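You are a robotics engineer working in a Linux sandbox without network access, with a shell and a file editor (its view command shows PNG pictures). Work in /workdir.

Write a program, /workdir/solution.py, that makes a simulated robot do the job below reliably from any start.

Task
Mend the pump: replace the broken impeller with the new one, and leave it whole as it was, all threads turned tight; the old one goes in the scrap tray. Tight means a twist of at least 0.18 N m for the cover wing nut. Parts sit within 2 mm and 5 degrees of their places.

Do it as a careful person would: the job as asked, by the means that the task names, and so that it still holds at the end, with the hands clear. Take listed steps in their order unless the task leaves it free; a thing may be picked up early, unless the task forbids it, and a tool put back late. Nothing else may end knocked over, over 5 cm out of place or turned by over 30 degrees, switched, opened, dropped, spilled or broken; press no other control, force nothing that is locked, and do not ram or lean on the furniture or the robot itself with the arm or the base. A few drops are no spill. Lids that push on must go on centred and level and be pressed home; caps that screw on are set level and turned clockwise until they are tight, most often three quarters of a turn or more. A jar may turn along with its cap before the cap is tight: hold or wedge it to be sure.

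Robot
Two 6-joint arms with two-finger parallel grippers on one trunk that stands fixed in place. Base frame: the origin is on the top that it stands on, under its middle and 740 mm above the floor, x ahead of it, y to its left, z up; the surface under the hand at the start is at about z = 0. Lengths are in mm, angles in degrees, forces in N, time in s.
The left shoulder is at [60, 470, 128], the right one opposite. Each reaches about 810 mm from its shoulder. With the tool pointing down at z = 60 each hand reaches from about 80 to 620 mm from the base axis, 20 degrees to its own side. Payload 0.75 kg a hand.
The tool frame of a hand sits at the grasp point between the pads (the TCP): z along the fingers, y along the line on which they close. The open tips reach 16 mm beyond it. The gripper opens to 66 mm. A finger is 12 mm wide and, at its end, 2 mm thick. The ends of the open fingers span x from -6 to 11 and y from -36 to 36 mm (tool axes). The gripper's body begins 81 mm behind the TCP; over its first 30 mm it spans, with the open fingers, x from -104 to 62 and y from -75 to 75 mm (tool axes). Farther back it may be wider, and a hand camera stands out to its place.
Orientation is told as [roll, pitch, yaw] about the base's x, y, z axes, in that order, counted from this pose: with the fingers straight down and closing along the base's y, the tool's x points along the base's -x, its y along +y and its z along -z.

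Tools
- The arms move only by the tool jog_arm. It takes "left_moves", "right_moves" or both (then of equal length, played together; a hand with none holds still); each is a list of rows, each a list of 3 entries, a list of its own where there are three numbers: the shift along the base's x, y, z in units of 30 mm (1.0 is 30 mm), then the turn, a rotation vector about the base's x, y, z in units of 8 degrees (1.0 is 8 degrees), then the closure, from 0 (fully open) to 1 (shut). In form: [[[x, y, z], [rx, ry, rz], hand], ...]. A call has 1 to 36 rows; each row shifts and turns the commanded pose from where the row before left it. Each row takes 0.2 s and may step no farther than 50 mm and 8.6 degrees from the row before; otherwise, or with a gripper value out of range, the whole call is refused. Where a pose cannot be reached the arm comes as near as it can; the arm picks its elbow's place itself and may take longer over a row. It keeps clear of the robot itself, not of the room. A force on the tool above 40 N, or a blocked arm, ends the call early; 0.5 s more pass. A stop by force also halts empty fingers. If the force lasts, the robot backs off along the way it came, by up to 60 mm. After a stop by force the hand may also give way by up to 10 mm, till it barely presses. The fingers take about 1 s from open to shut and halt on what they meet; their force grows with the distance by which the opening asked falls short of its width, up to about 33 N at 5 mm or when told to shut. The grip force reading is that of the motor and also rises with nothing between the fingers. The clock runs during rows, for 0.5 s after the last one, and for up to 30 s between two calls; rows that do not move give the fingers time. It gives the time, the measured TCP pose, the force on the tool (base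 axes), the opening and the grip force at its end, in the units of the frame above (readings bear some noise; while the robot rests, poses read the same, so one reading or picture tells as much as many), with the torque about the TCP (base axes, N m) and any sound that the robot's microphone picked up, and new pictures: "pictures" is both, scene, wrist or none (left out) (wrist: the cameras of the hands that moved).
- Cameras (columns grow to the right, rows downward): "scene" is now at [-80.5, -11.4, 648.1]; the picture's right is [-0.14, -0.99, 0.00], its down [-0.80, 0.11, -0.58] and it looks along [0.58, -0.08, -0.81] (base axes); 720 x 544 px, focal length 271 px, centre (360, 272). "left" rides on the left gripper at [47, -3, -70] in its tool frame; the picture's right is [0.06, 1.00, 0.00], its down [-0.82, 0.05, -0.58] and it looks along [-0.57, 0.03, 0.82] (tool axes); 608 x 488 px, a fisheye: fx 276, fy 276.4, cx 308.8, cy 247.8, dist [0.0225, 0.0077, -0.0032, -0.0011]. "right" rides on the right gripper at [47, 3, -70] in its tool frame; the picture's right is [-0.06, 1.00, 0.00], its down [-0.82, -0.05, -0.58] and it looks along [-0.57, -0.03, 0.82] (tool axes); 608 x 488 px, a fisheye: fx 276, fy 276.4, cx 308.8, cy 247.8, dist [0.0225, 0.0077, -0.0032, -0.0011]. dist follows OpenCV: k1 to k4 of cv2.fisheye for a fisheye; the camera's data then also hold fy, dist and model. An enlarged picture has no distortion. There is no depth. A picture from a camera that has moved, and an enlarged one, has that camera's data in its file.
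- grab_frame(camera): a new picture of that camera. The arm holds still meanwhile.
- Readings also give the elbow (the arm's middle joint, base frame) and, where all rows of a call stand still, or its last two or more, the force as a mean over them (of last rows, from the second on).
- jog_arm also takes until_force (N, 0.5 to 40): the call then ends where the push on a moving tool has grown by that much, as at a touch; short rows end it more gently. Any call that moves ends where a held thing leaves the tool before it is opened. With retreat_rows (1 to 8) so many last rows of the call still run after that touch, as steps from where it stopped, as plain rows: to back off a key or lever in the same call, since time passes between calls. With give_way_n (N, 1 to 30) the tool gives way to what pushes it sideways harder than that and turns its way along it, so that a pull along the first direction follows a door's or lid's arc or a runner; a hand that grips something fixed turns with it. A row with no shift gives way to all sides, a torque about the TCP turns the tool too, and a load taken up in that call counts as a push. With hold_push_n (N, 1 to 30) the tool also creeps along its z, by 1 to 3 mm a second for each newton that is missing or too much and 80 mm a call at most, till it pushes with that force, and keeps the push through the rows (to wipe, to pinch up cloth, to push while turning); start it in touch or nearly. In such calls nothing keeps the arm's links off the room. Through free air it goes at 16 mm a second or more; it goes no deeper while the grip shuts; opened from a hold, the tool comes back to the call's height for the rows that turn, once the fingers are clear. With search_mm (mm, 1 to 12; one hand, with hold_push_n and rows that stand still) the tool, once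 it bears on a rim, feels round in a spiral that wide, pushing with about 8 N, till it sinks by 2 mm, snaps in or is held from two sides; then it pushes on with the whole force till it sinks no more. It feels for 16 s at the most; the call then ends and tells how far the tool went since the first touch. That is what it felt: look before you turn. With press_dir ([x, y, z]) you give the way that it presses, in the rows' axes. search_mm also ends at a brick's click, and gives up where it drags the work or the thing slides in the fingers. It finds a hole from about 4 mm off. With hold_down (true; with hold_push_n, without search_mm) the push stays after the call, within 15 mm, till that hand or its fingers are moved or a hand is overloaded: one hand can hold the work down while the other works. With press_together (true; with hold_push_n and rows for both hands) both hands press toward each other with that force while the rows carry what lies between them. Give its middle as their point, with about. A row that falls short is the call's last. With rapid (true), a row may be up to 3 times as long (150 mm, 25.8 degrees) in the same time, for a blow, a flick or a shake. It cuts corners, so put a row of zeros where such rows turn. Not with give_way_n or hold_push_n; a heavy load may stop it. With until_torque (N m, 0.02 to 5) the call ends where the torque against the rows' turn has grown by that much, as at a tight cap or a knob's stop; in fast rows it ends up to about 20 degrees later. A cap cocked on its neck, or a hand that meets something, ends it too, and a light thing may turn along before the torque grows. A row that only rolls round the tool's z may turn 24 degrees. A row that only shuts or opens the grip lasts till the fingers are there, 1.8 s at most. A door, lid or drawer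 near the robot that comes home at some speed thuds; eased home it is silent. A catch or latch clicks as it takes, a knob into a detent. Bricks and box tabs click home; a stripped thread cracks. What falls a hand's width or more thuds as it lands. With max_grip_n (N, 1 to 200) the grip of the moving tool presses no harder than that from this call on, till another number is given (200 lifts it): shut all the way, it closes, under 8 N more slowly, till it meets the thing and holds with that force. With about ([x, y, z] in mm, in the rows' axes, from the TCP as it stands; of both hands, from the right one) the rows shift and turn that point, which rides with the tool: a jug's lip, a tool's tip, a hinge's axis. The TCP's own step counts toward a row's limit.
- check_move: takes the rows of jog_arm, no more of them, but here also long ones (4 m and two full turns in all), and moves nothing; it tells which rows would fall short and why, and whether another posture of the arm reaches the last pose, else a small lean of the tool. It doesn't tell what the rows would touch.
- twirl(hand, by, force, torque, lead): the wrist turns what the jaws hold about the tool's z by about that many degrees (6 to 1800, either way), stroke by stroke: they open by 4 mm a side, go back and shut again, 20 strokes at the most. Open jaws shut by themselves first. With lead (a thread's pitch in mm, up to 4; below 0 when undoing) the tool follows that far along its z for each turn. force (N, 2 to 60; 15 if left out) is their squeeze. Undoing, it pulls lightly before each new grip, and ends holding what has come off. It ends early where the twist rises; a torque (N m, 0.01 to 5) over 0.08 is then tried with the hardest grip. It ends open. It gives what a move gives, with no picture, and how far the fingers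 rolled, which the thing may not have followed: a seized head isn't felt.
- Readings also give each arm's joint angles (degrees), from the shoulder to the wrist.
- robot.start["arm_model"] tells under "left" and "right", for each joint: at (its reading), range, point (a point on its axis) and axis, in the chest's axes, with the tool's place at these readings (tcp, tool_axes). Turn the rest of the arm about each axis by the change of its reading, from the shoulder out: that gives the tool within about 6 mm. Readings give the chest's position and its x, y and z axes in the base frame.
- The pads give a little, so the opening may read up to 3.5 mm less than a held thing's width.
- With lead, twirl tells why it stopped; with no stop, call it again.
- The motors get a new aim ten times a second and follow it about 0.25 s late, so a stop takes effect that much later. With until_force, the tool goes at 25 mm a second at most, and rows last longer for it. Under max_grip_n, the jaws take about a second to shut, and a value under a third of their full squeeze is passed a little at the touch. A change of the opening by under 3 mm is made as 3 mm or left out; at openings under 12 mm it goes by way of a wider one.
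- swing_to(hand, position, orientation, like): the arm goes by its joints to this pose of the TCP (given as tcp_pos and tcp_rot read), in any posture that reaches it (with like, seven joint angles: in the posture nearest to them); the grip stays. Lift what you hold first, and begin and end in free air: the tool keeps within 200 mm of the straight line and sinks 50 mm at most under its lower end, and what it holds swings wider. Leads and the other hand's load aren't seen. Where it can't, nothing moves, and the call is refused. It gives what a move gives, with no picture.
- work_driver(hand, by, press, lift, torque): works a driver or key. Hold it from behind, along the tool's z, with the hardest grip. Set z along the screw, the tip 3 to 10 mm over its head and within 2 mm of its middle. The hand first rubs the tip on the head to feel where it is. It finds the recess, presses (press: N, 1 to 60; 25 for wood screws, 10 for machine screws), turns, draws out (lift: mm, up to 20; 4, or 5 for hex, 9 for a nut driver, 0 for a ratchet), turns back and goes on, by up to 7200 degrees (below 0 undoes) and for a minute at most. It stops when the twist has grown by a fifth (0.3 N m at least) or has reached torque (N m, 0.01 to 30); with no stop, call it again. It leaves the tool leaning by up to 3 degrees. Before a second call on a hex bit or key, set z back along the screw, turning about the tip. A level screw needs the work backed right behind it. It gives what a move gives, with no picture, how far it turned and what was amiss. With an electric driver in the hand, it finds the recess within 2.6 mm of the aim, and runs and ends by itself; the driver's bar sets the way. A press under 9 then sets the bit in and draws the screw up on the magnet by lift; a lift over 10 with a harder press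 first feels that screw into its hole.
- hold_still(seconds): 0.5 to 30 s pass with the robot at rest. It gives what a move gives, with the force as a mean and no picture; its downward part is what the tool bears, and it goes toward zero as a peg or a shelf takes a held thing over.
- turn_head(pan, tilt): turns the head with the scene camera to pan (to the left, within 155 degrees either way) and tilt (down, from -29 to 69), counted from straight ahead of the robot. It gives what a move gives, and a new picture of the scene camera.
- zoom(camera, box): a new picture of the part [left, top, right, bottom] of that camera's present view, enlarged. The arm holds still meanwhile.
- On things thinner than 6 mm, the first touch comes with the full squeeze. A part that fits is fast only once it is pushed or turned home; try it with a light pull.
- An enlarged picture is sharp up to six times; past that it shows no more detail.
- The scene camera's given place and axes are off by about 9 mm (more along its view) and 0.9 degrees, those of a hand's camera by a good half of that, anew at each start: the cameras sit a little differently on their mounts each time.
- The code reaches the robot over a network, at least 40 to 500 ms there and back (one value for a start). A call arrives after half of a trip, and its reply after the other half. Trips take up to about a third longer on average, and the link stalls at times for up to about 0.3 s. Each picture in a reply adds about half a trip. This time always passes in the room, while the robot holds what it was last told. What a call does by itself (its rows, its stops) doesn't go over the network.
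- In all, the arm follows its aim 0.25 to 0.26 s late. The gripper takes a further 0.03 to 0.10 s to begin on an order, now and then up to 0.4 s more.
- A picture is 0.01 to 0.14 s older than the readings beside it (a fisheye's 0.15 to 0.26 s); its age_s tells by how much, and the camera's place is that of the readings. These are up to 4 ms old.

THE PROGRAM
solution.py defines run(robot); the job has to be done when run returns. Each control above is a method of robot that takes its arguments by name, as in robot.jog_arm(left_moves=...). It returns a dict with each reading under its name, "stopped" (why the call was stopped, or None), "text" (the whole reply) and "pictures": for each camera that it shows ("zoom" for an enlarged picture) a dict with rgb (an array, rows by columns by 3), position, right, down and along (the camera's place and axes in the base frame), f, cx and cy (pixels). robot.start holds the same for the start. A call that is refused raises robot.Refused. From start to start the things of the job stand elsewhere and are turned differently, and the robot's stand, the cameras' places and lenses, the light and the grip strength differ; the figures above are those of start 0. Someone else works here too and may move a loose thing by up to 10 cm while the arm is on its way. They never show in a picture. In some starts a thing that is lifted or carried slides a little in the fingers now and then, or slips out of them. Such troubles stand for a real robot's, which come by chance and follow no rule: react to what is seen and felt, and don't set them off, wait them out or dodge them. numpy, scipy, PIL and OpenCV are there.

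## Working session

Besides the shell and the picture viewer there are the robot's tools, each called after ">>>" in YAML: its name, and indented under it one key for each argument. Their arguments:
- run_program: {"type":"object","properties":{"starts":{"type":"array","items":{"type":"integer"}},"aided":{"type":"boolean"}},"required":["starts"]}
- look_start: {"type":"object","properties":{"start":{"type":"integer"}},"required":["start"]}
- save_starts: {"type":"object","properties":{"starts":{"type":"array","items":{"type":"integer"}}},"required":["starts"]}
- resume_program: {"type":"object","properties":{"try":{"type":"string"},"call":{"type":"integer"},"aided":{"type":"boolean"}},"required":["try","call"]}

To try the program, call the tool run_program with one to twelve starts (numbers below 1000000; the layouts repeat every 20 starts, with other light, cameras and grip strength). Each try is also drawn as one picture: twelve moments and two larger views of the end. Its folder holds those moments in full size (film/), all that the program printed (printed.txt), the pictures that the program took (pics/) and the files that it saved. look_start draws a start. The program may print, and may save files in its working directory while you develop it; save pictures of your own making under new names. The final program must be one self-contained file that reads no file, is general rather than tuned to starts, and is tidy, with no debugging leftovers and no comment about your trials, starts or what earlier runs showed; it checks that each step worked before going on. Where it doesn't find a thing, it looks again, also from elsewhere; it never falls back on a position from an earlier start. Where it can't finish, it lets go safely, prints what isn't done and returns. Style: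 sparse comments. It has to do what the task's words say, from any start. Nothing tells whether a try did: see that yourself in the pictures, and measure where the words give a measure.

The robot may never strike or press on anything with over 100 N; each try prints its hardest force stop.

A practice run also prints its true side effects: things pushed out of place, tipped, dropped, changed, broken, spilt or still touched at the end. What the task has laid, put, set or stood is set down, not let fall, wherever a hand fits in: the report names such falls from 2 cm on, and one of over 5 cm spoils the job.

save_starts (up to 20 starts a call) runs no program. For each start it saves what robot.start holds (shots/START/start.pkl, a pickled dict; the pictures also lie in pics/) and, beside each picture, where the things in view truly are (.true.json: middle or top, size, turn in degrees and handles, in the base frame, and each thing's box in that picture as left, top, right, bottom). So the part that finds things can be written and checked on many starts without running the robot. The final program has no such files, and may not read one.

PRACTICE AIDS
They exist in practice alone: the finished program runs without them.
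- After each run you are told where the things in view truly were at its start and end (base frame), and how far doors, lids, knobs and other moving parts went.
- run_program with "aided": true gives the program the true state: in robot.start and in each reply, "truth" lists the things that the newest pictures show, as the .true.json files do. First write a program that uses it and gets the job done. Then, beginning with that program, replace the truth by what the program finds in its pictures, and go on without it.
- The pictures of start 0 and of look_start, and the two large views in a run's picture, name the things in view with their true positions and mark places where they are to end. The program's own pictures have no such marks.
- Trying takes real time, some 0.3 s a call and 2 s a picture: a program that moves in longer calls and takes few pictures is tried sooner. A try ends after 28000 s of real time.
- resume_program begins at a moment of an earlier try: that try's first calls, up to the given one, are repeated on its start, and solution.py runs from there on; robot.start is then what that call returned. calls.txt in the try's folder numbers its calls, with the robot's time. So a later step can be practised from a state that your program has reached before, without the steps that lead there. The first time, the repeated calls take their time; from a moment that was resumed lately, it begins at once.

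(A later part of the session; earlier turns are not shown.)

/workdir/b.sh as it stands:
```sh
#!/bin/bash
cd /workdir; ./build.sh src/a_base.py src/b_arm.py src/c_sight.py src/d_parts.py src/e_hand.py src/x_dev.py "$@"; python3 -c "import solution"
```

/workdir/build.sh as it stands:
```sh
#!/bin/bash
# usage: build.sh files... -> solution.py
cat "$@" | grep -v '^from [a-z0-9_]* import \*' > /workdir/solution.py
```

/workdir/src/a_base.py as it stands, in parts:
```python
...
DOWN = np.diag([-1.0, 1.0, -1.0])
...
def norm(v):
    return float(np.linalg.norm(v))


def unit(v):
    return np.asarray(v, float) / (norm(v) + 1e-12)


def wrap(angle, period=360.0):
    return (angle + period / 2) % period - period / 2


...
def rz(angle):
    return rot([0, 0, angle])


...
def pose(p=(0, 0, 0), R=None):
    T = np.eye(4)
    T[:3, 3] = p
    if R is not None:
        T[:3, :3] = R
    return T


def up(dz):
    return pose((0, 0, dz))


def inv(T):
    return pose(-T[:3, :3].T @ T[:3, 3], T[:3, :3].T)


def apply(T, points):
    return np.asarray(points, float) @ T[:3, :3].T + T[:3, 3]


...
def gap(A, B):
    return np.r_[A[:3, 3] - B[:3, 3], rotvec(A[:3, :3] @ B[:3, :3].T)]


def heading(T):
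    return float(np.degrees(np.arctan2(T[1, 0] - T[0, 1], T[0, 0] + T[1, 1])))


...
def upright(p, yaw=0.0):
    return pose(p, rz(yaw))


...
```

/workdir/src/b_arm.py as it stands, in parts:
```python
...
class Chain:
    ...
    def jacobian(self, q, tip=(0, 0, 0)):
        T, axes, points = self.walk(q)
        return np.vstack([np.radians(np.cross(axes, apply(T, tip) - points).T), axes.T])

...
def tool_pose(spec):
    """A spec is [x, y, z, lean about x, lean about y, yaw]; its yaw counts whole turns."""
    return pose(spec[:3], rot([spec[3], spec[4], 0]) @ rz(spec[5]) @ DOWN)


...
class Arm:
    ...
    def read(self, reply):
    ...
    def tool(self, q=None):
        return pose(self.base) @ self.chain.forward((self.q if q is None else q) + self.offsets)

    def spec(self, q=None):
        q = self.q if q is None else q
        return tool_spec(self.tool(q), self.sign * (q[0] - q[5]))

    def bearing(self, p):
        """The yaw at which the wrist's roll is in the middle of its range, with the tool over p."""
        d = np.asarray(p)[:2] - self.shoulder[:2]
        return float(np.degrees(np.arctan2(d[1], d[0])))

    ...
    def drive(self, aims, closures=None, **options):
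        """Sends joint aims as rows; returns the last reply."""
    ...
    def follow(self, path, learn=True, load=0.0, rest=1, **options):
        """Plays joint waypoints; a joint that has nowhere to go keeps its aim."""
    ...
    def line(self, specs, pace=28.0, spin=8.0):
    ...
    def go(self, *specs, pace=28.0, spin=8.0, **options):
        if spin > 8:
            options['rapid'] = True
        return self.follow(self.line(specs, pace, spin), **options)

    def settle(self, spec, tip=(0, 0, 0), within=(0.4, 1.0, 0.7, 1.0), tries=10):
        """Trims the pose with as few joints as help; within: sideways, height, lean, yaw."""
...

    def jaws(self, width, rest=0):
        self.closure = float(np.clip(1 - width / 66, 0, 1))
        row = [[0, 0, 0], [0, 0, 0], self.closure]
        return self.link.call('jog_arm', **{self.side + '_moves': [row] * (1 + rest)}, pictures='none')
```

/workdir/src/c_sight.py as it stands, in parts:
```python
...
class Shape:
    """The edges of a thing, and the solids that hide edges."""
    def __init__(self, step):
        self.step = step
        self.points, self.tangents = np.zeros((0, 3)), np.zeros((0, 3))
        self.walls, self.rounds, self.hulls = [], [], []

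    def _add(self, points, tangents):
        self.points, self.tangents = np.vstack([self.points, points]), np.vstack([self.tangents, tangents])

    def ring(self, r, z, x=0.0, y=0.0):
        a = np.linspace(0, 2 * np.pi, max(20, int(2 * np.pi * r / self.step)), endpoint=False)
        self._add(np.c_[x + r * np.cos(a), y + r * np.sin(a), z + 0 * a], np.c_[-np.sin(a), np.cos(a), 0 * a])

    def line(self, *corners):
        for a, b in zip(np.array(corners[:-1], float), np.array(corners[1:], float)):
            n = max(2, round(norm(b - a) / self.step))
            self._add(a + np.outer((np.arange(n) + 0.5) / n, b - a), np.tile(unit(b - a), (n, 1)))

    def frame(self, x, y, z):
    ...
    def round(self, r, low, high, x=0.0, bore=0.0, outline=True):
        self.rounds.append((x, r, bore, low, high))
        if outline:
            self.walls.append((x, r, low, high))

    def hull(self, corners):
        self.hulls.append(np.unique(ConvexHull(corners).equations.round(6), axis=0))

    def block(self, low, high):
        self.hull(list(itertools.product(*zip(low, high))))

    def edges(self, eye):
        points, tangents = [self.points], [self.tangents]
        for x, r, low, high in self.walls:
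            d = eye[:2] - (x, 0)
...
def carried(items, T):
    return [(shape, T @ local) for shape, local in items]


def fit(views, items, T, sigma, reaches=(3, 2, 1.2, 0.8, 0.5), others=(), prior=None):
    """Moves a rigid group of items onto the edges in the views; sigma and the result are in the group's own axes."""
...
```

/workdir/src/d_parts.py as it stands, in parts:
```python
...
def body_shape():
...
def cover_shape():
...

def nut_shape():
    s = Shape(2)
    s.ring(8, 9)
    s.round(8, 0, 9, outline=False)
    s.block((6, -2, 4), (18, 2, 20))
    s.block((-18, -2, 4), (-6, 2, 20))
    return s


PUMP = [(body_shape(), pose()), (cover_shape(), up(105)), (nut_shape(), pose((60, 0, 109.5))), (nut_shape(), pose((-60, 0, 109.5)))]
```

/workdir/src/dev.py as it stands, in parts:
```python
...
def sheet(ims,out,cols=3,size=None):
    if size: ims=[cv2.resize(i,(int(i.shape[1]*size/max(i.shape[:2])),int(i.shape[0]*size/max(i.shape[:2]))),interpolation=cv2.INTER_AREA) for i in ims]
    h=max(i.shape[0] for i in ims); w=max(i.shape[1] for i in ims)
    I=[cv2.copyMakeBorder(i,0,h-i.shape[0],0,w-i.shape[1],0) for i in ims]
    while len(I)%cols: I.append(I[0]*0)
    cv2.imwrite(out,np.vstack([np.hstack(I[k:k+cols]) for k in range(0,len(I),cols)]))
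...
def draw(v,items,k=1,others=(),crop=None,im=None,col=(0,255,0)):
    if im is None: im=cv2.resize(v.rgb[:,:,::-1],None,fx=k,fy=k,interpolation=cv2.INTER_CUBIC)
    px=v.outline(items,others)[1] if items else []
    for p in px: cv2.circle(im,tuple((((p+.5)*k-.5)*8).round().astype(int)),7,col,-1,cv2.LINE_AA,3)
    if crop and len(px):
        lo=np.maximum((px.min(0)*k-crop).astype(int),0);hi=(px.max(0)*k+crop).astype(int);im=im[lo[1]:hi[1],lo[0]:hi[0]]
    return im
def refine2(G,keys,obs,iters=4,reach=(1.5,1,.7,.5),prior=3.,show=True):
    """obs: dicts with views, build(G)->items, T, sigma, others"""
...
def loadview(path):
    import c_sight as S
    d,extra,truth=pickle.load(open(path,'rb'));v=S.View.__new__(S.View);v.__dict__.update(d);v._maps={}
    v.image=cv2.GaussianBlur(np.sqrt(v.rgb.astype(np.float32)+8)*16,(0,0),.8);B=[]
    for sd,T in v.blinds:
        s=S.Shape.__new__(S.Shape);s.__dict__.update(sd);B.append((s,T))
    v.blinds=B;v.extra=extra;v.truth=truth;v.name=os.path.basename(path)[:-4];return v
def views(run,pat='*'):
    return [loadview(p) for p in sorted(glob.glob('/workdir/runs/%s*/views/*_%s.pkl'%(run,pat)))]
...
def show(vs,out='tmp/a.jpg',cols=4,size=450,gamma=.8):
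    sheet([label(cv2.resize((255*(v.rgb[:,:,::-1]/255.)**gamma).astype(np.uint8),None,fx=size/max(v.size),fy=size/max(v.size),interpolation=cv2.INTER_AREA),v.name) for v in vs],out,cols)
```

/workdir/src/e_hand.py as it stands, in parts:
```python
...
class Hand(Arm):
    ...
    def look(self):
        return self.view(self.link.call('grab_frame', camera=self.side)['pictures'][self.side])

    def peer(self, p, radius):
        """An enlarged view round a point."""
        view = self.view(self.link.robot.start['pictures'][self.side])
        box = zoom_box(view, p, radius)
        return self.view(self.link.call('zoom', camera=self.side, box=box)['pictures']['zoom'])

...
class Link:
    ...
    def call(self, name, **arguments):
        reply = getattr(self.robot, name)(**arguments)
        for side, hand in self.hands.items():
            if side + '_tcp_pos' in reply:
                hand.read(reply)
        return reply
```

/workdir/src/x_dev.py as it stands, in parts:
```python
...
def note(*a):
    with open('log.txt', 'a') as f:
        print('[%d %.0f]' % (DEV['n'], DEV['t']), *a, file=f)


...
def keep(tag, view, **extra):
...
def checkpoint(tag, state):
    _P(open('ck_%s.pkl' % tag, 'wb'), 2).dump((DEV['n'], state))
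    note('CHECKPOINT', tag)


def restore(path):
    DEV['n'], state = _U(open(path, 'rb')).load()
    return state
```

```bash
cd /workdir && head -42 runs/011_start3/log.txt && python3 -c "
import sys;sys.path.insert(0,'src')
from dev import *
V=views('011');show(V[:4]+V[5:9]+V[-4:],cols=4)"
```

```text
[3 4] right cal 0.88 [  2.87 -12.65  -2.15  -2.43   1.11   2.62] 0.09
[5 8] right cal 0.91 [ 0.3  -0.31  0.9  -0.05  0.18  0.15] 0.47
[7 10] right cal 0.85 [-0.15 -0.97 -0.59 -0.38 -0.12 -0.02] 0.54
[9 13] right cal 0.87 [-0.16 -0.01  0.15  0.17 -0.15  0.04] 0.56
[11 16] right cal 0.86 [ 0.36 -0.11  0.28  0.01 -0.14 -0.03] 0.57
[13 18] right cal 0.88 [-0.05 -0.09 -0.6  -0.12 -0.09 -0.02] 0.62
[15 21] right cal 0.84 [-0.05  0.12  0.34 -0.04  0.27  0.23] 0.66
[17 24] right cal 0.85 [-0.13  0.63  0.6   0.17  0.08  0.23] 0.69
[17 24] right [ 0.35 -0.11 -0.05 -0.33 -2.64  2.92] [-6.86 -1.13  0.78] [-2.96 -0.69  2.67  0.47 -0.19 -0.25]
[20 31] left cal 0.95 [-2.84 -0.86  1.72 -0.86  1.15  0.17] 0.05
[22 35] left cal 0.94 [-0.29 -0.23 -0.53  0.    0.2  -0.05] 0.28
[24 38] left cal 0.85 [-0.38  0.17  0.14 -0.07  0.5   0.07] 0.5
[26 41] left cal 0.9 [-0.06  0.28  0.27 -0.16 -0.07 -0.13] 0.53
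[28 43] left cal 0.9 [-0.34  0.15 -0.23  0.04 -0.04 -0.05] 0.54
[30 46] left cal 0.93 [ 0.12 -0.23  0.12 -0.12 -0.01 -0.01] 0.53
[32 49] left cal 0.89 [-0.29 -0.43  0.12  0.12 -0.25  0.11] 0.62
[34 51] left cal 0.83 [-0.09  0.27  0.06  0.24 -0.21  0.11] 0.62
[34 51] left [ 0.71  0.17 -0.21 -1.62  0.19  0.19] [ 1.81 -0.06 -0.84] [ 9.78 -2.77 -4.59  0.19 -0.21 -0.  ]
[34 51] CHECKPOINT cal
[44 62] 0.8905325443786982 [ 0.04 -0.48 -0.09  0.07  0.07 -0.1 ]
[48 66] 0.8384422524607686 3
[49 68] [-0.93  0.68 -1.33  0.27  0.17 -0.  ]
[50 68] 0.9644004642589589 1 [ 0.17  0.35  0.28 -0.17 -0.28 -0.02]
[51 68] CHECKPOINT nut
[52 70] shut 14.3 33.1 [ 0.49  0.79  0.8  -0.16 -0.38 -0.01] [ 4.3  -8.16  0.39] [ 0.26  0.03 -0.02]
[54 72] turned [ 0.57  0.84  0.91 -0.19 -0.77 59.7 ] [ 4.3 -5.6  8.3] [ 0.25  0.21 -0.04]
[55 73] turned [  0.48   1.22   1.11   0.11  -1.18 119.91] [-3.2  8.4 -1.8] [-0.21 -0.09 -0.04]
[56 75] turned [  0.41   1.51   1.37   0.33  -1.12 179.81] [-3.8  7.7 -1.9] [-0.19 -0.13 -0.08]
[57 76] pull [ -0.91  -1.31   5.63  -0.11  -0.87 179.74] [ -2.71   4.49 -15.54] [-0.13 -0.02  0.  ]
[59 79] opened [ -0.83   0.46   3.56   0.44  -0.95 179.81]
[60 81] back [-0.89  1.04 -1.1  -0.07 -0.25 -0.26]
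[61 83] shut 14.3 32.7 [-0.48  1.03 -1.   -0.08 -0.25 -0.34] [-1.73  2.91 -0.74] [-0.08 -0.13  0.  ]
[63 86] turned [ -0.4    1.93  -0.44   0.71  -0.67 180.  ] [-4.8  9.8 -4.2] [-0.28  0.12 -0.04]
[64 87] pull [ -0.49   0.79   1.04   0.48  -0.72 180.02] [-0.96  0.49 -7.23] [ 0.24  0.23 -0.01]
[66 90] opened [ -0.21   0.61   1.47   0.55  -0.93 179.92]
[67 93] back [-0.86 -0.44 -1.3  -0.22 -0.26  0.17]
[68 94] shut 14.3 33.1 [-0.51  0.34 -1.13  0.   -0.3  -0.23] [ 0.31 -1.46 -0.53] [ 0.17 -0.02 -0.01]
[70 98] turned [ -0.49   2.78  -0.74   0.76  -0.89 179.5 ] [-4.4  8.8 -2.7] [-0.18 -0.09 -0.05]
[71 99] pull [ -1.18   0.68   2.19   0.4   -0.93 179.9 ] [  0.24  -1.25 -13.16] [ 0.21  0.24 -0.01]
[73 102] opened [ -0.95   2.09   0.7    0.87  -1.06 179.9 ]
[74 105] back [-0.62  0.6   0.27 -0.05 -0.21 -0.  ]
[75 107] shut 14.3 33.3 [-1.01  0.4   0.36 -0.14 -0.07 -0.02] [ 0.17 -2.31  0.47] [0.28 0.09 0.02]
```

View /workdir/tmp/a.jpg

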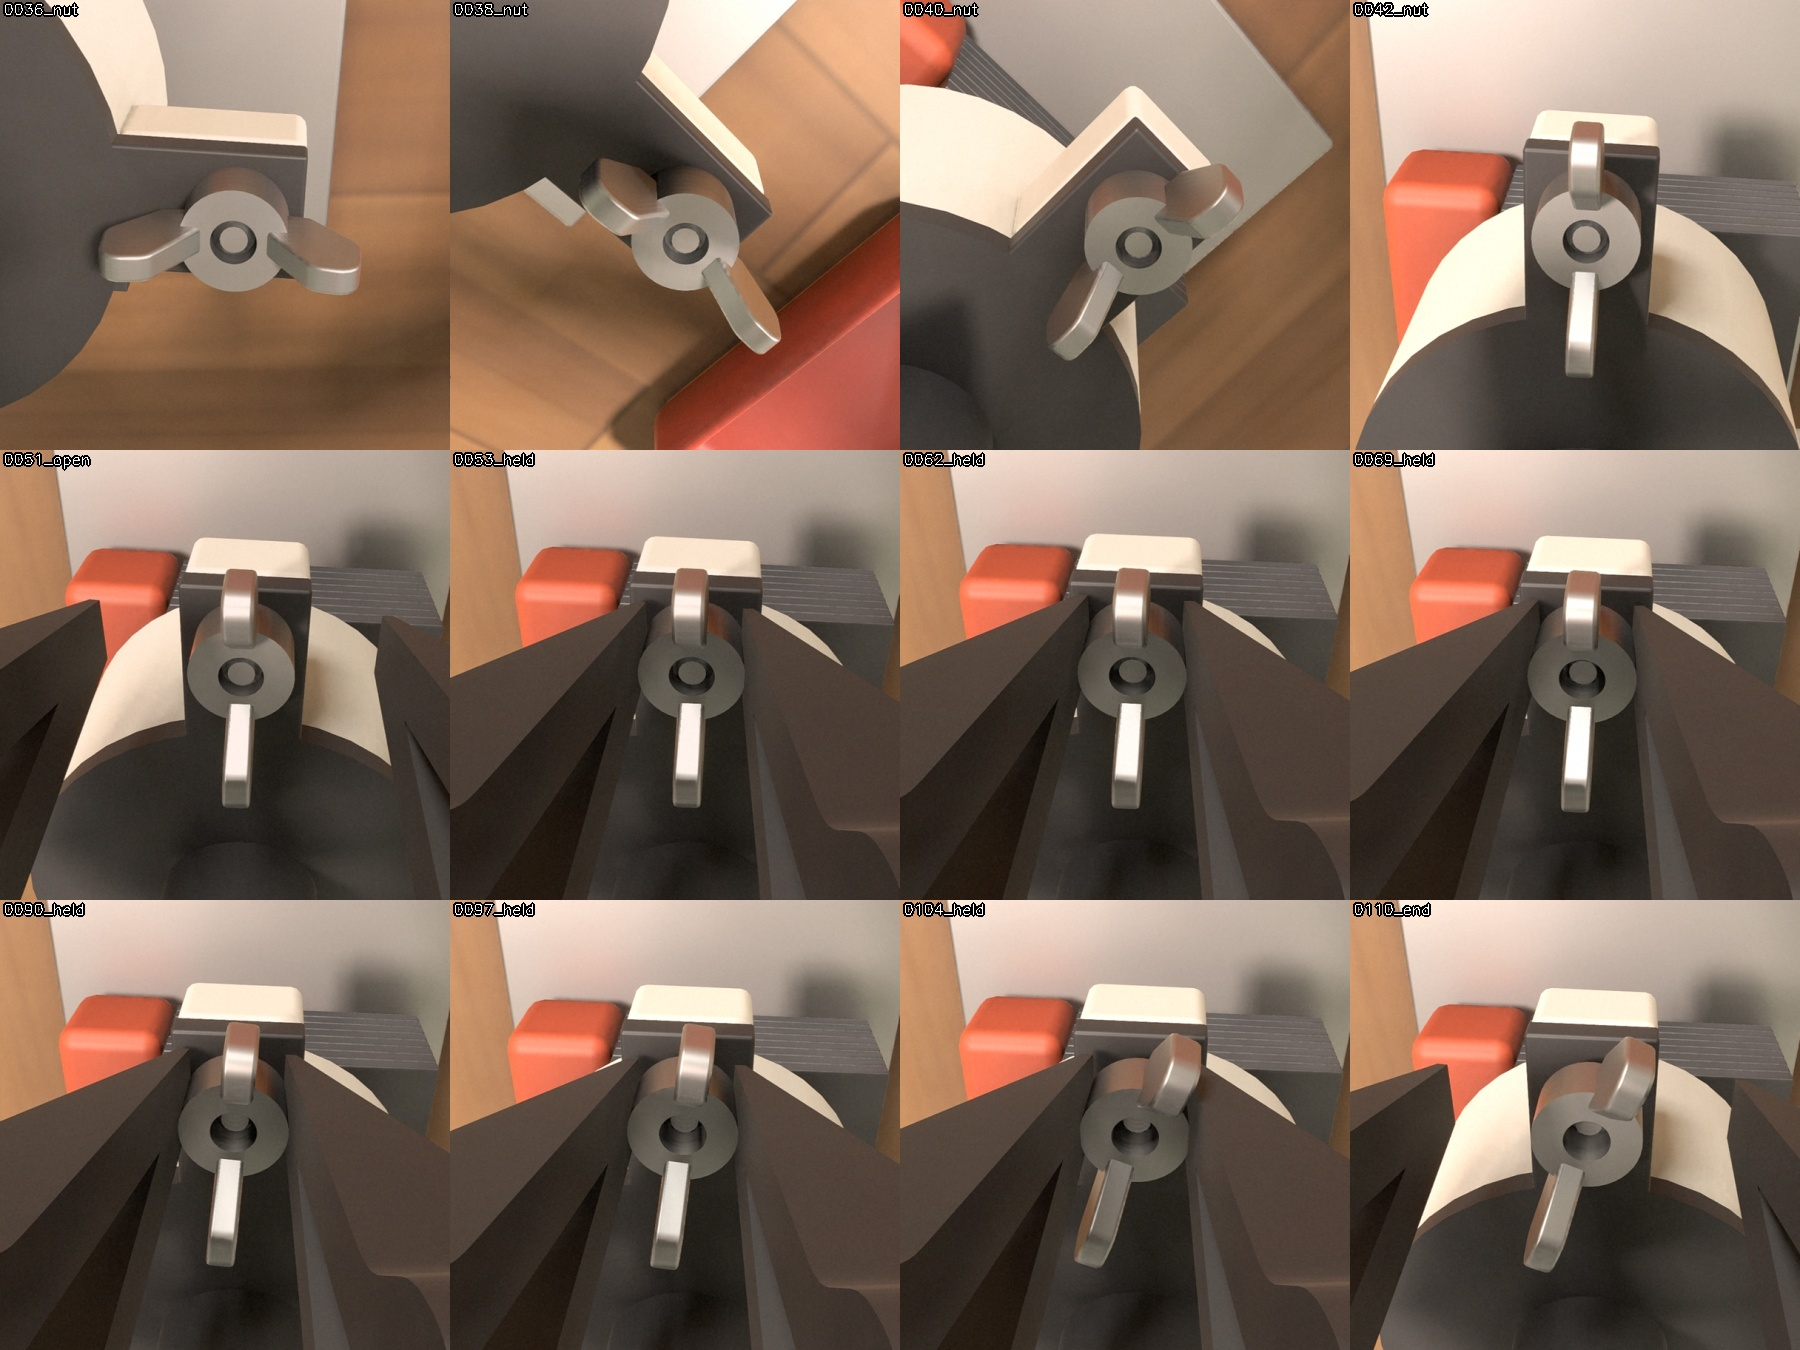

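```bash
cd /workdir && cat > tmp/n1.py <<'E'
import sys;sys.path[:0]=['src']
from dev import *;from e_hand import *
np.set_printoptions(suppress=True,linewidth=200,precision=2)
V=views('011','nut')+views('011','open');W=V[0].extra['W']
def nut(G):
    g=type('G',(),G);s=Shape(1.0)
    s.ring(g.r,g.h);s.ring(g.ri,g.h);s.ring(g.r,0);s.round(g.r,0,g.h)
    for k in (1,-1):
        P=[(g.x0,g.h),(g.x1,g.z1),(g.x2,g.z2),(g.r,g.z3)]
        for y in (g.t,-g.t): s.line(*[(k*x,y,z) for x,z in P])
        s.line((k*g.x1,-g.t,g.z1),(k*g.x1,g.t,g.z1));s.line((k*g.x2,-g.t,g.z2),(k*g.x2,g.t,g.z2))
        s.hull([(k*x,y,z) for x,z in P for y in (g.t,-g.t)])
    return [(s,pose())]
def ear(G):
    g=type('G',(),G);s=Shape(1.5)
    s.line((-43,g.ey,g.ez),(-g.ex,g.ey,g.ez),(-g.ex,-g.ey,g.ez),(-43,-g.ey,g.ez));s.block((-g.ex,-g.ey,105),(g.ex,g.ey,g.ez));return s
G=dict(r=8,h=9,ri=3.4,x0=5,x1=13,z1=20,x2=18,z2=15,z3=3,t=2)
T=W@pose((-60,0,109.5))
f=fit(V,nut(G),T,[2,2,2,.3,.3,2]);print(f.quality,inv(W)@f.T)
obs=[dict(views=[v],build=nut,T=f.T,sigma=[.3,.3,.3,.1,.1,.3]) for v in V]
G=refine2(G,list(G),obs,8,(2,1.5,1,.7,.5))
for o in obs: print(o['q'],gap(inv(W)@o['T'],pose()))
sheet([draw(o['views'][0],carried(nut(G),o['T']),1.5,crop=30) for o in obs[:4]],'tmp/a.jpg',4)
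E
python3 tmp/n1.py
```

```text
0.5837651122625216 [[  1.     0.01  -0.01 -59.69]
 [ -0.01   1.     0.     0.39]
 [  0.01  -0.     1.   110.11]
 [  0.     0.     0.     1.  ]]
0.779 r=7.82(0.01) h=8.98(0.07) ri=3.33(0.01) x0=5.15(0.05) x1=12.74(0.05) z1=21.00(0.09) x2=18.96(0.04) z2=15.43(0.09) z3=-1.57(0.16) t=2.00(0.01)
0.6680851063829787 [-59.77   0.42 110.16  -0.1   -0.29  -0.57]
0.7142857142857143 [-59.63   0.21 110.17  -0.07  -0.3   -0.18]
0.6666666666666666 [-59.72   0.23 110.03  -0.12  -0.3   -0.3 ]
0.9349593495934959 [-59.62   0.29 110.07  -0.11  -0.29  -0.15]
0.9132231404958677 [-59.68   0.79 110.18  -0.1   -0.31  -0.01]
```

View /workdir/tmp/a.jpg

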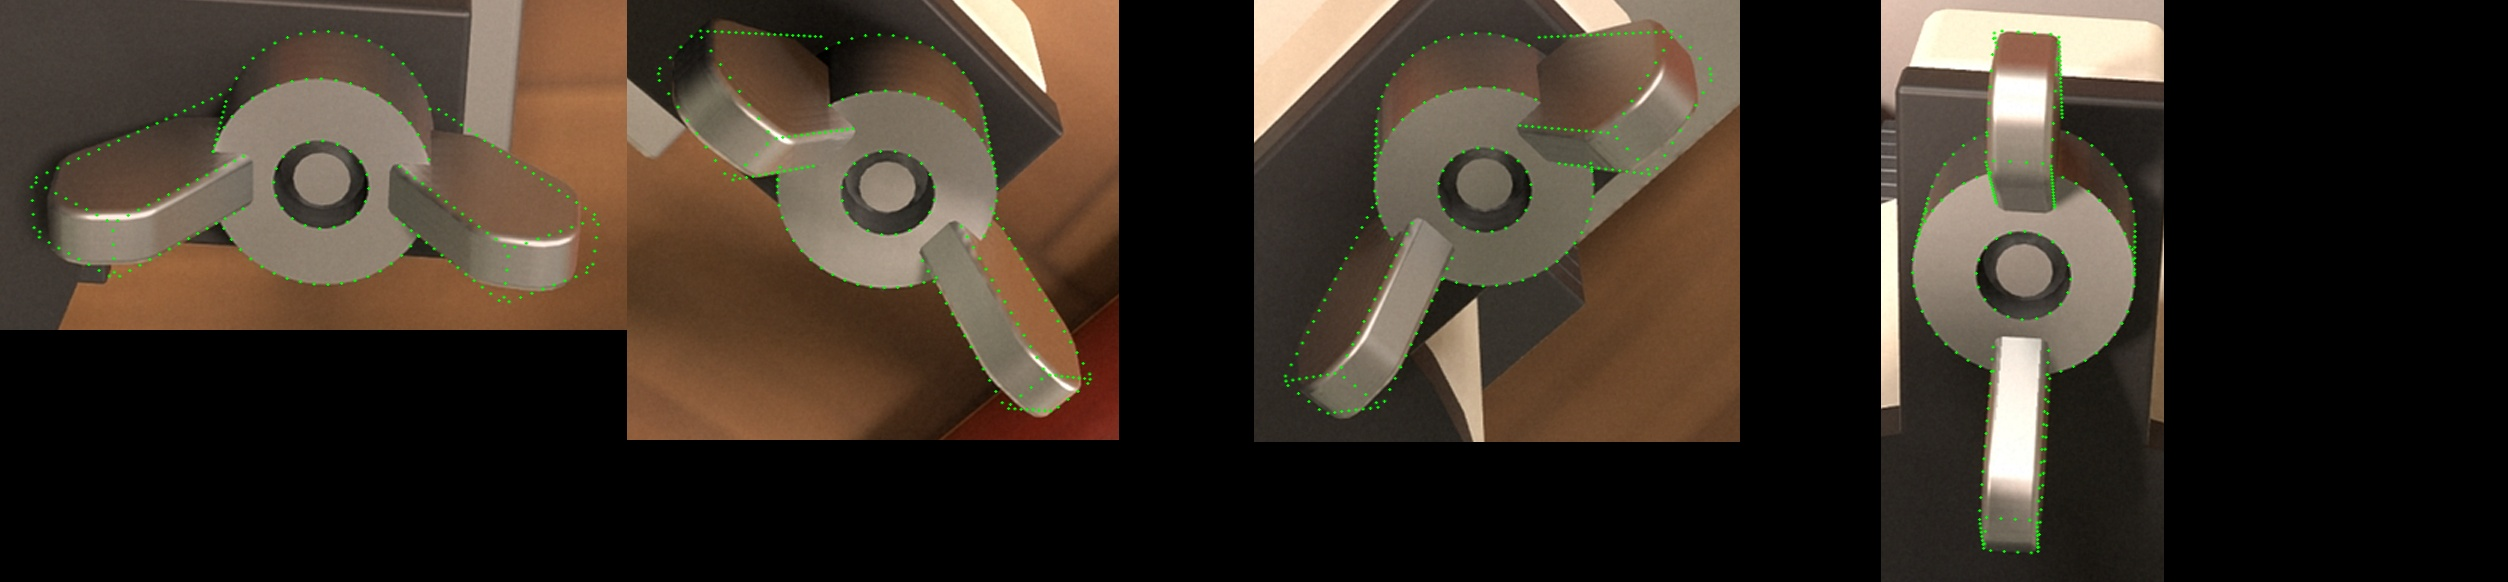

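```bash
cd /workdir && python3 - <<'E'
s=open('src/c_sight.py').read()
s=s.replace('''        self.walls, self.rounds, self.hulls = [], [], []

    def _add(self, points, tangents):
        self.points, self.tangents = np.vstack([self.points, points]), np.vstack([self.tangents, tangents])
''','''        self.faces = np.zeros((0, 2, 4))
        self.walls, self.rounds, self.hulls = [], [], []

    def _add(self, points, tangents, faces=((0, 0, 0, 1), (0, 0, 0, -1))):
        self.points, self.tangents = np.vstack([self.points, points]), np.vstack([self.tangents, tangents])
        self.faces = np.vstack([self.faces, np.tile(faces, (len(points), 1, 1))])
''')
s=s.replace('''    def line(self, *corners):
        for a, b in zip(np.array(corners[:-1], float), np.array(corners[1:], float)):
            n = max(2, round(norm(b - a) / self.step))
            self._add(a + np.outer((np.arange(n) + 0.5) / n, b - a), np.tile(unit(b - a), (n, 1)))
''','''    def line(self, *corners, **between):
        for a, b in zip(np.array(corners[:-1], float), np.array(corners[1:], float)):
            n = max(1, round(norm(b - a) / self.step))
            self._add(a + np.outer((np.arange(n) + 0.5) / n, b - a), np.tile(unit(b - a), (n, 1)), **between)
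''')
s=s.replace('''    def hull(self, corners):
        self.hulls.append(np.unique(ConvexHull(corners).equations.round(6), axis=0))

    def block(self, low, high):
        self.hull(list(itertools.product(*zip(low, high))))

    def edges(self, eye):
        points, tangents = [self.points], [self.tangents]
''','''    def hull(self, corners, outline=False):
        solid = ConvexHull(corners)
        self.hulls.append(np.unique(solid.equations.round(6), axis=0))
        for (i, k), j in np.ndenumerate(solid.neighbors if outline else []):
            if j > i and norm(solid.equations[i] - solid.equations[j]) > 1e-2:
                self.line(*solid.points[np.sort(np.delete(solid.simplices[i], k))], faces=solid.equations[[i, j]])

    def block(self, low, high, outline=False):
        self.hull(list(itertools.product(*zip(low, high))), outline)

    def edges(self, eye):
        shown = (self.faces @ np.r_[eye, 1]).prod(1) < 0
        points, tangents = [self.points[shown]], [self.tangents[shown]]
''')
open('src/c_sight.py','w').write(s)
s=open('tmp/n1.py').read()
a=s.index("        P=[(g.x0");b=s.index("    return [(s,pose())]")
s=s[:a]+'''        P=[(g.x0,g.h-.5),(g.x1,g.z1),(g.x2,g.z2),(g.x3,g.z3),(g.x4,g.z4),(g.x5,g.z5),(7,g.z6)]
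        s.hull([(k*x,y,z) for x,z in P for y in (g.t,-g.t)],True)
'''+s[b:]
s=s.replace("G=dict(r=8,h=9,ri=3.4,x0=5,x1=13,z1=20,x2=18,z2=15,z3=3,t=2)","G=dict(r=7.85,h=9,ri=3.35,x0=4.8,x1=11.8,z1=19.2,x2=14.2,z2=19.8,x3=17.3,z3=17.5,x4=17.7,z4=15,x5=11,z5=5,z6=4,t=1.9)").replace('109.5','110').replace("refine2(G,list(G),obs,8,(2,1.5,1,.7,.5))","refine2(G,list(G),obs,8,(1.5,1,.7,.5),prior=.3)")
open('tmp/n1.py','w').write(s)
s=open('src/dev.py').read()
s=s.replace("s=S.Shape.__new__(S.Shape);s.__dict__.update(sd)","s=S.Shape(1);s.__dict__.update(sd)")
open('src/dev.py','w').write(s)
E
python3 tmp/n1.py
```

```text
0.6991051454138703 [[  1.     0.01  -0.   -59.71]
 [ -0.01   1.     0.     0.29]
 [  0.    -0.     1.   110.07]
 [  0.     0.     0.     1.  ]]
0.902 r=7.81(0.01) h=9.10(0.05) ri=3.33(0.01) x0=4.84(0.06) x1=11.24(0.10) z1=18.74(0.15) x2=14.59(0.20) z2=19.36(0.00) x3=17.35(0.06) z3=18.02(0.10) x4=17.88(0.07) z4=14.05(0.14) x5=11.65(0.09) z5=4.06(0.11) z6=3.32(0.18) t=2.02(0.01)
0.8876404494382022 [-59.79   0.32 110.17  -0.23  -0.21  -0.3 ]
0.8735632183908046 [-59.68   0.21 109.98  -0.2   -0.22  -0.11]
0.8620689655172413 [-59.73   0.19 109.93  -0.21  -0.18  -0.15]
0.9565217391304348 [-59.69   0.28 110.07  -0.25  -0.2   -0.17]
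0.9285714285714286 [-59.71   0.77 110.1   -0.23  -0.21  -0.06]
```

View /workdir/tmp/a.jpg

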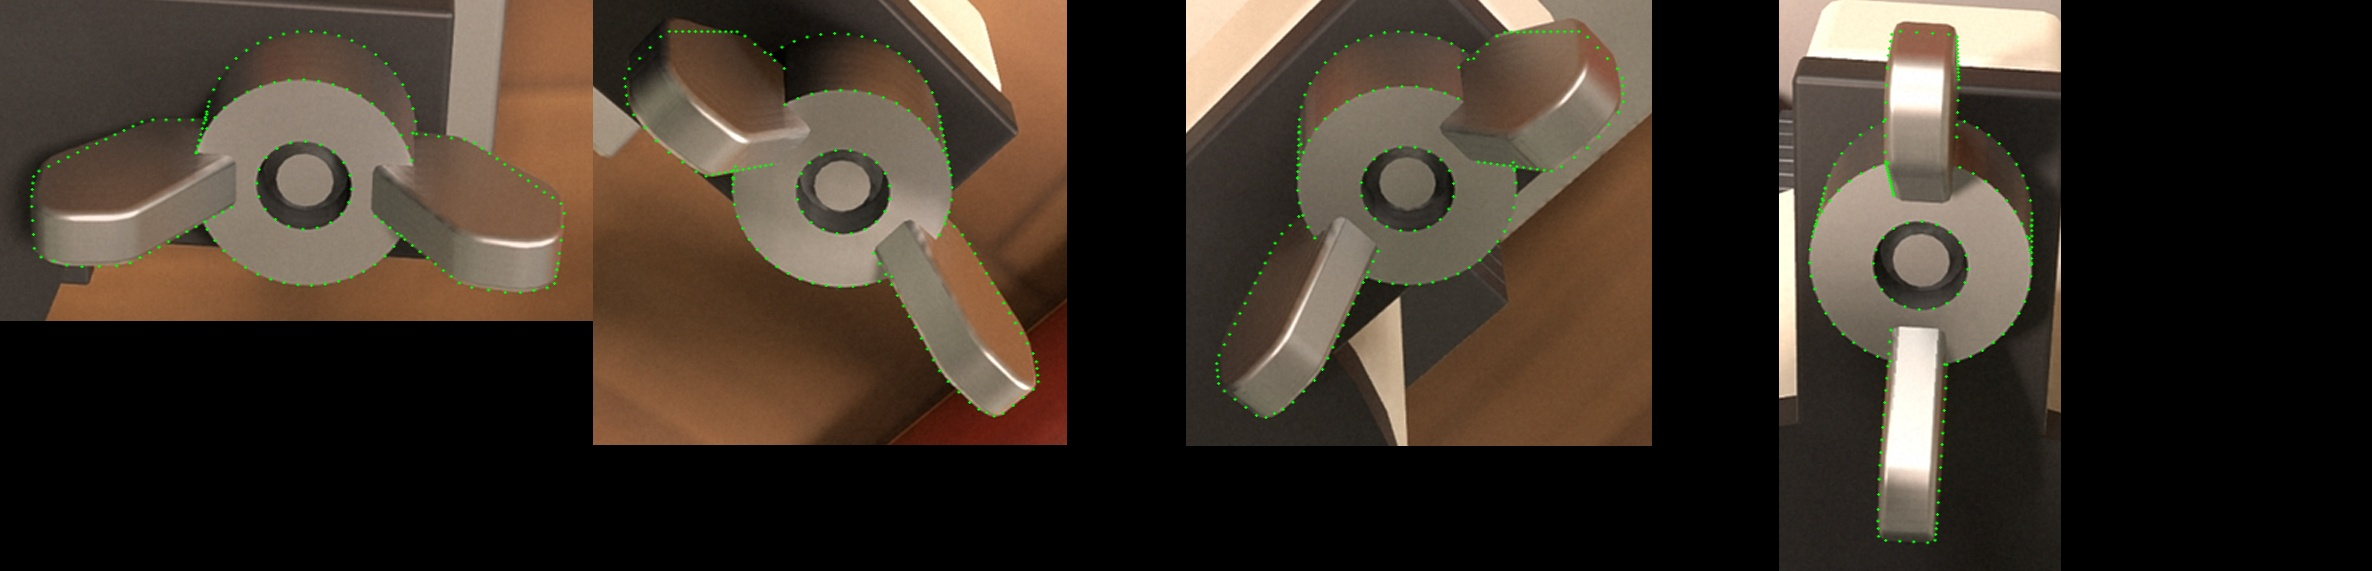

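```bash
cd /workdir && python3 - <<'E'
s=open('src/d_parts.py').read()
a=s.index('def nut_shape');
s=s[:a]+'''def nut_shape():
    s = Shape(1)
    for r, z in ((7.82, 0), (7.82, 9.05), (3.33, 9.05)):
        s.ring(r, z)
    s.round(7.82, 0, 9.05)
    wing = ((4.8, 8.6), (11.4, 18.9), (14.6, 19.5), (17.4, 17.8), (17.9, 12.2), (11.7, 4.2), (7, 3.3))
    for k in (1, -1):
        s.hull([(k * x, y, z) for x, z in wing for y in (2, -2)], True)
    return s


BODY, COVER, NUT = body_shape(), cover_shape(), nut_shape()
PUMP = [(BODY, pose()), (COVER, up(105)), (NUT, pose((60, 0, 110))), (NUT, pose((-60, 0, 110)))]
'''
open('src/d_parts.py','w').write(s)
s=open('src/b_arm.py').read()
a=s.index('    def jaws(self')
s=s[:a]+'''    def jaws(self, width, rest=0, **options):
        self.closure = float(np.clip(1 - width / 66, 0, 1))
        row = [[0, 0, 0], [0, 0, 0], self.closure]
        return self.link.call('jog_arm', **{self.side + '_moves': [row] * (1 + rest)}, pictures='none', **options)

    def roll(self, angle, width=None, step=23.0, **options):
        """Takes the opening, then turns the last joint alone, counter-clockwise seen from above."""
        closure = self.closure if width is None else float(np.clip(1 - width / 66, 0, 1))
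        turn = np.r_[np.zeros(5), -self.sign * angle]
        n = int(abs(angle) / step) + 1
        shares = [0] * (2 * (width is not None)) + [k / n for k in range(1, n + 1)] + [1]
        start, self.held = self.held, self.held + turn
        if step > 8:
            options['rapid'] = True
        return self.drive([start + turn * share for share in shares], [self.closure] + [closure] * (len(shares) - 1), **options)

    def effort(self, force, tip=(0, 0, 0)):
        """By how much the joints' aims have to lead for the tool to exert this force."""
        return np.degrees(self.chain.jacobian(self.q + self.offsets, tip)[:3].T @ force) / 1000 / self.STIFFNESS

    def bear(self, force, rows=2, **options):
        lead = self.effort(force)
        return self.drive([self.held + lead * min(1, k / rows) for k in range(1, rows + 3)], **options)
'''
open('src/b_arm.py','w').write(s)
E
cat > tmp/e9.py <<'E'
def see(a,shape,T,sigma,tag,radius=30,others=(),reaches=(2,1.2,.8,.5),**k):
    v=keep(tag,a.peer(apply(T,[0,0,10]),radius),tool=a.tool(),T=T,**k);f=fit([v],[(shape,pose())],T,sigma,reaches,others);return f
def unscrew(L,a,W,k,verbose):
    T=W@pose((60*k,0,110));p=T[:3,3];b=a.bearing(p);y0=b-90+wrap(heading(W)-(b-90),180);y0=np.clip(y0,b-166,b-14)
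    a.jaws(46);a.go([p[0],p[1],200,0,0,y0],[p[0],p[1],150,0,0,y0],spin=18,rest=2)
    f=see(a,NUT,T,[2,2,.5,.3,.3,10],'nut');note('nut',f.quality,gap(f.T,T));T=f.T;p=f.p
    g=np.r_[p-rz(y0)@[-.8,0,0]+[0,0,17],0,0,y0];a.settle(g+[0,0,23,0,0,0],within=(1,3,1,2));a.go(g,pace=8);note(a.settle(g,within=(.6,1,1,2)),a.trims)
    for n in range(24):
        a.roll(180,0);w=a.width;e=a.spec()-g
        if n>=11:
            z=a.spec()[2];a.bear([0,0,10]);dz=a.spec()[2]-z;note('pull',dz,a.force)
            if dz>6: break
            a.bear([0,0,0],1)
        a.roll(-180,46);g[2]+=.5;e2=a.spec()-g;T=T@upright((0,0,.5),0)
        if n>=11 or n%4==3:
            f=see(a,NUT,T,[1,1,1,.3,.3,10],'turn');note('seen',f.quality,gap(inv(W)@f.T,pose((60*k,0,110))))
        a.settle(g,within=(1.1,1.3,1,3));note(n,w,e,e2,a.trims)
    s=a.spec();a.go(s+[0,0,45,0,0,0],pace=12,rest=2);note('width',a.width)
    H=inv(tool_pose(g))@T;f=see(a,NUT,a.tool()@H,[1.5,.5,1.5,3,3,10],'inhand');H=inv(a.tool())@f.T;note('inhand',f.quality,gap(H,pose(R=DOWN)))
    return H
def setdown(a,H,xy,w,shape):
    b=a.bearing(xy);h=H[2,3];s=a.spec();g=np.array([xy[0],xy[1],h,0,0,b])
    a.go([s[0],s[1],200,0,0,s[5]],[xy[0],xy[1],200,0,0,b],g+[0,0,14,0,0,0],spin=18);a.go(g-[0,0,5,0,0,0],pace=6,learn=False);note('down',a.spec()-g,a.force)
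    T=a.tool()@H;a.follow([a.q],learn=False) if 0 else 0
    a.jaws(w);note('open',a.spec()-g);a.go(a.spec()+[0,0,45,0,0,0],pace=12,rest=2)
    f=see(a,shape,upright(T[:3,3]*[1,1,0],heading(T)),[2,2,1.5,.3,.3,10],'laid',30 if shape is NUT else 80);note('laid',f.quality,f.p,T[:3,3]);a.go(np.r_[xy,200,0,0,b]);return f.T
def run(robot):
    L,W=restore('/workdir/runs/011_start3/ck_cal.pkl');L.robot._robot=robot
    a=L.hands['left'];k=1 if apply(W,[60,0,0])[1]>W[1,3] else -1
    H=unscrew(L,a,W,k,True);checkpoint('free1',(L,W,H));N1=setdown(a,H,(150,170),46,NUT);a.go([260,330,220,0,0,0],spin=18)
    a=L.hands['right'];H=unscrew(L,a,W,-k,False);N2=setdown(a,H,(150,-150),46,NUT)
    checkpoint('nuts',(L,W,N1,N2))
    p=W[:3,3];b=a.bearing(p);y0=b-90+wrap(heading(W)-(b-90),180)
    for yaw,z in ((y0+90,200),(y0+135,190),(y0,190)):
        a.go([p[0],p[1],z,0,0,yaw],spin=18,rest=2);keep('cover',a.look(),W=W);keep('coverz',a.peer(p+[0,0,110],80),W=W)
    print(open('log.txt').read())
E
./b.sh tmp/e9.py
```

```text
(no output)
```

>>> resume_program:
  try: "011_start3"
  call: 34
  aided: true

```text
start 3: the program ran to its end; ended at 310 s after 129 calls; force stops 1, the hardest at 40 N; side effects: none; picture: runs/012_start3/film.png
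truly, at the start (base frame, mm): drain pump middle [276.0, -11.0, 59.0], turned -95.0 degrees; new impeller middle [369.0, -256.0, 16.0], turned -89.0 degrees; lint screen middle [267.0, -10.0, 112.0], turned -95.0 degrees; pump cover middle [267.0, -10.0, 125.0], turned -95.0 degrees; cover wing nut middle [272.0, 49.0, 120.0], turned -95.0 degrees; cover wing nut middle [262.0, -70.0, 120.0], turned -95.0 degrees; scrap tray top [324.0, 196.0, 4.0], turned -95.0 degrees; scrap tray middle [324.0, 196.0, 18.0], turned -95.0 degrees; drain pump leaflet middle [576.0, -41.0, 133.0], turned -94.0 degrees; blue parts tray middle [325.0, -307.0, 8.0], turned -89.0 degrees; yellow t-shirt middle [436.0, 437.0, 34.0], its own corners (two of the hem, then the upper outer ends) [[437.0, 368.0, 2.0], [437.0, 424.0, 1.0], [530.0, 465.0, 1.0], [355.0, 378.0, 5.0]], the middle of its top edge [442.0, 528.0, 2.0], 21% lying open
truly, at the end (base frame, mm): drain pump middle [278.0, -12.0, 59.0], turned -95.0 degrees; new impeller middle [369.0, -256.0, 16.0], turned -89.0 degrees; lint screen middle [269.0, -11.0, 112.0], turned -95.0 degrees; pump cover middle [269.0, -11.0, 125.0], turned -95.0 degrees; cover wing nut middle [148.0, 172.0, 10.0], turned -95.0 degrees; cover wing nut middle [149.0, -149.0, 10.0], turned 52.0 degrees; scrap tray top [324.0, 196.0, 4.0], turned -95.0 degrees; scrap tray middle [324.0, 196.0, 18.0], turned -95.0 degrees; yellow t-shirt middle [436.0, 437.0, 34.0], its own corners (two of the hem, then the upper outer ends) [[437.0, 368.0, 2.0], [437.0, 424.0, 1.0], [530.0, 465.0, 1.0], [355.0, 378.0, 5.0]], the middle of its top edge [442.0, 528.0, 2.0], 21% lying open; drain pump leaflet middle [576.0, -41.0, 133.0], turned -94.0 degrees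; blue parts tray middle [325.0, -307.0, 8.0], turned -89.0 degrees
0.19  0.48 -4.61]
[87 164] width 13.5
[88 164] inhand 0.37410071942446044 [ 1.38  0.08 16.9   0.18 -0.21 -0.09]
[88 164] CHECKPOINT free1
[90 170] down [-0.48  0.43 -0.47 -0.48  0.06  0.56] [-3.   6.2 18.9]
[91 172] open [-0.47 -0.2  -0.52 -0.7   0.01  0.55]
[93 174] laid 0.5706521739130435 [148.85 172.1   -0.  ] [149.17 171.62  -0.48]
[98 183] nut 0.8846153846153846 [ 1.09  0.28  0.6  -0.23 -0.02  0.01]
[100 186] 0.6960772870061618 0
[102 193] 0 14.3 [  0.22   1.22  -0.16   0.98   0.56 179.84] [ 0.19 -0.77 -0.89  0.16 -0.01  0.24] 0
[106 202] 1 14.3 [  0.28   1.75  -0.34   1.2    0.5  179.53] [ 0.83 -1.21 -1.66  0.22 -0.05 -0.06] 2
[109 209] 2 14.3 [ -0.58   0.85   0.88   1.52   0.71 179.34] [-1.07 -0.88  0.65  0.5   0.05  0.37] 1
[112 216] seen 0.1912568306010929 [ 0.53  0.52  2.11  0.07 -0.1   2.82]
[114 218] 3 13.5 [  4.    -2.47   1.58   1.2    0.21 179.54] [ 1.08  0.48  1.26  1.27 -0.37  0.36] 2
[118 227] 4 13.5 [  3.58   0.52   0.67   1.6    0.02 179.59] [ 0.48  0.72  0.01  1.07 -0.17  0.67] 2
[121 234] 5 13.5 [  3.63   1.92   1.16   2.07   0.08 179.75] [ 0.84  0.65  0.83  1.   -0.26  0.58] 1
[124 242] 6 13.5 [  3.61   1.29   1.45   1.95   0.23 179.85] [-1.33  0.37 -0.41  0.88  0.06  0.67] 1
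[127 249] seen 0.18681318681318682 [ 0.08  1.74  3.63  0.43 -0.36 -4.13]
[128 250] 7 13.5 [  3.42   1.76   0.42   1.99  -0.01 179.54] [ 1.11 -0.29 -0.01  0.89 -0.32  0.48] 1
[130 257] 8 13.5 [  2.89  -0.15   0.45   1.7    0.39 179.64] [-0.5  -0.74 -1.19  0.92 -0.02  0.66] 0
[133 264] 9 13.5 [  2.75   0.84  -0.42   2.     0.29 179.55] [-0.94  0.32 -0.91  1.07  0.04  0.67] 1
[135 271] 10 13.5 [  2.49  -0.55  -0.23   1.57   0.23 179.76] [ 0.47 -0.92 -1.08  0.95 -0.15  0.64] 0
[137 276] pull 1.2580854886049906 [ -0.82  -2.98 -15.05]
[140 281] seen 0.18041237113402062 [ 0.    1.12  5.93 -0.   -0.19 -0.3 ]
[144 285] 11 13.5 [  2.49  -0.33  -0.53   1.68   0.24 179.75] [ 0.48  0.15 -0.74  1.17 -0.13  0.37] 4
[146 290] pull 9.227234682232591 [-0.21 -0.54 -4.72]
[147 292] width 13.5
[148 292] inhand 0.43333333333333335 [ 0.06 -0.03 16.59  0.73 -0.13  0.52]
[150 297] down [ 1.03 -0.24  0.01  0.51  0.14 -0.17] [-1.3 -9.1 14.5]
[151 298] STOPPED jog_arm stopped in row 1 (right hand): the force on the tool passed its limit at 40 N (the readings are from after the stop); the commanded pose is now the measured one
[151 298] open [-0.87  1.03 -0.01  0.61  0.14 -0.4 ]
[153 300] laid 0.4918918918918919 [ 149.61 -149.52    0.25] [ 151.01 -150.16    0.01]
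[154 302] CHECKPOINT nuts
```

```bash
cd /workdir && head -24 runs/012_start3/log.txt && python3 -c "
import sys;sys.path.insert(0,'src')
from dev import *
V=views('012');print([v.name for v in V]);show(V[1:7]+V[7:9]+V[10:16]+V[-2:],cols=4)"
```

```text
[37 56] nut 0.9619565217391305 [ 0.59 -0.28  0.16 -0.26  0.12 -0.12]
[41 60] 0.8149387203480634 2
[44 68] 0 14.3 [  0.15   2.41   2.57   0.21  -0.6  179.81] [-1.14 -1.77  1.48 -1.06 -0.19 -0.02] 1
[50 79] 1 14.3 [  0.01   0.91   0.01   0.37  -0.94 179.6 ] [ 0.4   1.13 -1.28 -0.07 -0.28  0.19] 4
[52 86] 2 14.3 [ -0.24   0.89   1.04   0.2   -0.6  179.7 ] [-0.68  0.61  0.19 -0.14  0.03  0.11] 0
[55 92] seen 0.9637305699481865 [-0.04  0.49  2.51 -0.16 -0.36 -2.58]
[57 94] 3 14.3 [ -0.37   0.9    0.66   0.29  -0.7  179.91] [-1.09  0.88 -0.92  0.02 -0.1   0.29] 2
[59 101] 4 14.3 [ -0.03   1.93  -0.35   0.41  -0.5  179.99] [ 0.1   0.16 -0.92 -0.35 -0.06  0.49] 0
[62 108] 5 14.3 [  0.04   2.67  -0.52   0.59  -0.54 179.83] [-0.69  0.42 -1.52 -0.25  0.06  0.28] 1
[64 115] 6 14.3 [  0.45   2.99  -0.41   0.59  -0.75 179.81] [-0.31 -0.37 -0.92 -0.65 -0.06  0.26] 0
[67 122] seen 0.9896373056994818 [-0.55  1.1   4.29 -0.13 -0.27 -6.86]
[68 123] 7 14.3 [  0.14   1.58  -0.25   0.42  -0.67 179.94] [-0.03 -0.48 -1.4  -0.53 -0.05  0.1 ] 1
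[71 131] 8 14.3 [  0.06   1.53  -0.06   0.18  -0.71 179.97] [-0.06  1.98 -2.53 -0.09 -0.17  0.18] 1
[75 139] 9 13.5 [  0.26   2.28  -0.42   0.23  -0.6  179.92] [-0.89  0.46 -1.5  -0.45 -0.13  0.3 ] 2
[79 148] 10 13.5 [  0.03   2.14  -0.44   0.28  -0.71 180.02] [-0.96  0.6  -0.69 -0.34 -0.15  0.28] 2
[81 152] pull 2.406809039241068 [ -2.31   3.15 -13.54]
[84 157] seen 0.5164835164835165 [-0.35  1.2   6.35 -0.05 -0.17  0.46]
[84 157] 11 13.5 [  0.27   2.31  -0.02   0.37  -0.79 179.91] [-0.   -0.32 -0.4  -0.59 -0.32  0.5 ] 0
[86 162] pull 13.614911499193965 [ 0.19  0.48 -4.61]
[87 164] width 13.5
[88 164] inhand 0.37410071942446044 [ 1.38  0.08 16.9   0.18 -0.21 -0.09]
[88 164] CHECKPOINT free1
[90 170] down [-0.48  0.43 -0.47 -0.48  0.06  0.56] [-3.   6.2 18.9]
[91 172] open [-0.47 -0.2  -0.52 -0.7   0.01  0.55]
['0037_nut', '0055_turn', '0067_turn', '0084_turn', '0088_inhand', '0093_laid', '0098_nut', '0112_turn', '0127_turn', '0140_turn', '0148_inhand', '0153_laid', '0156_cover', '0157_coverz', '0159_cover', '0160_coverz', '0162_cover', '0163_coverz']
```

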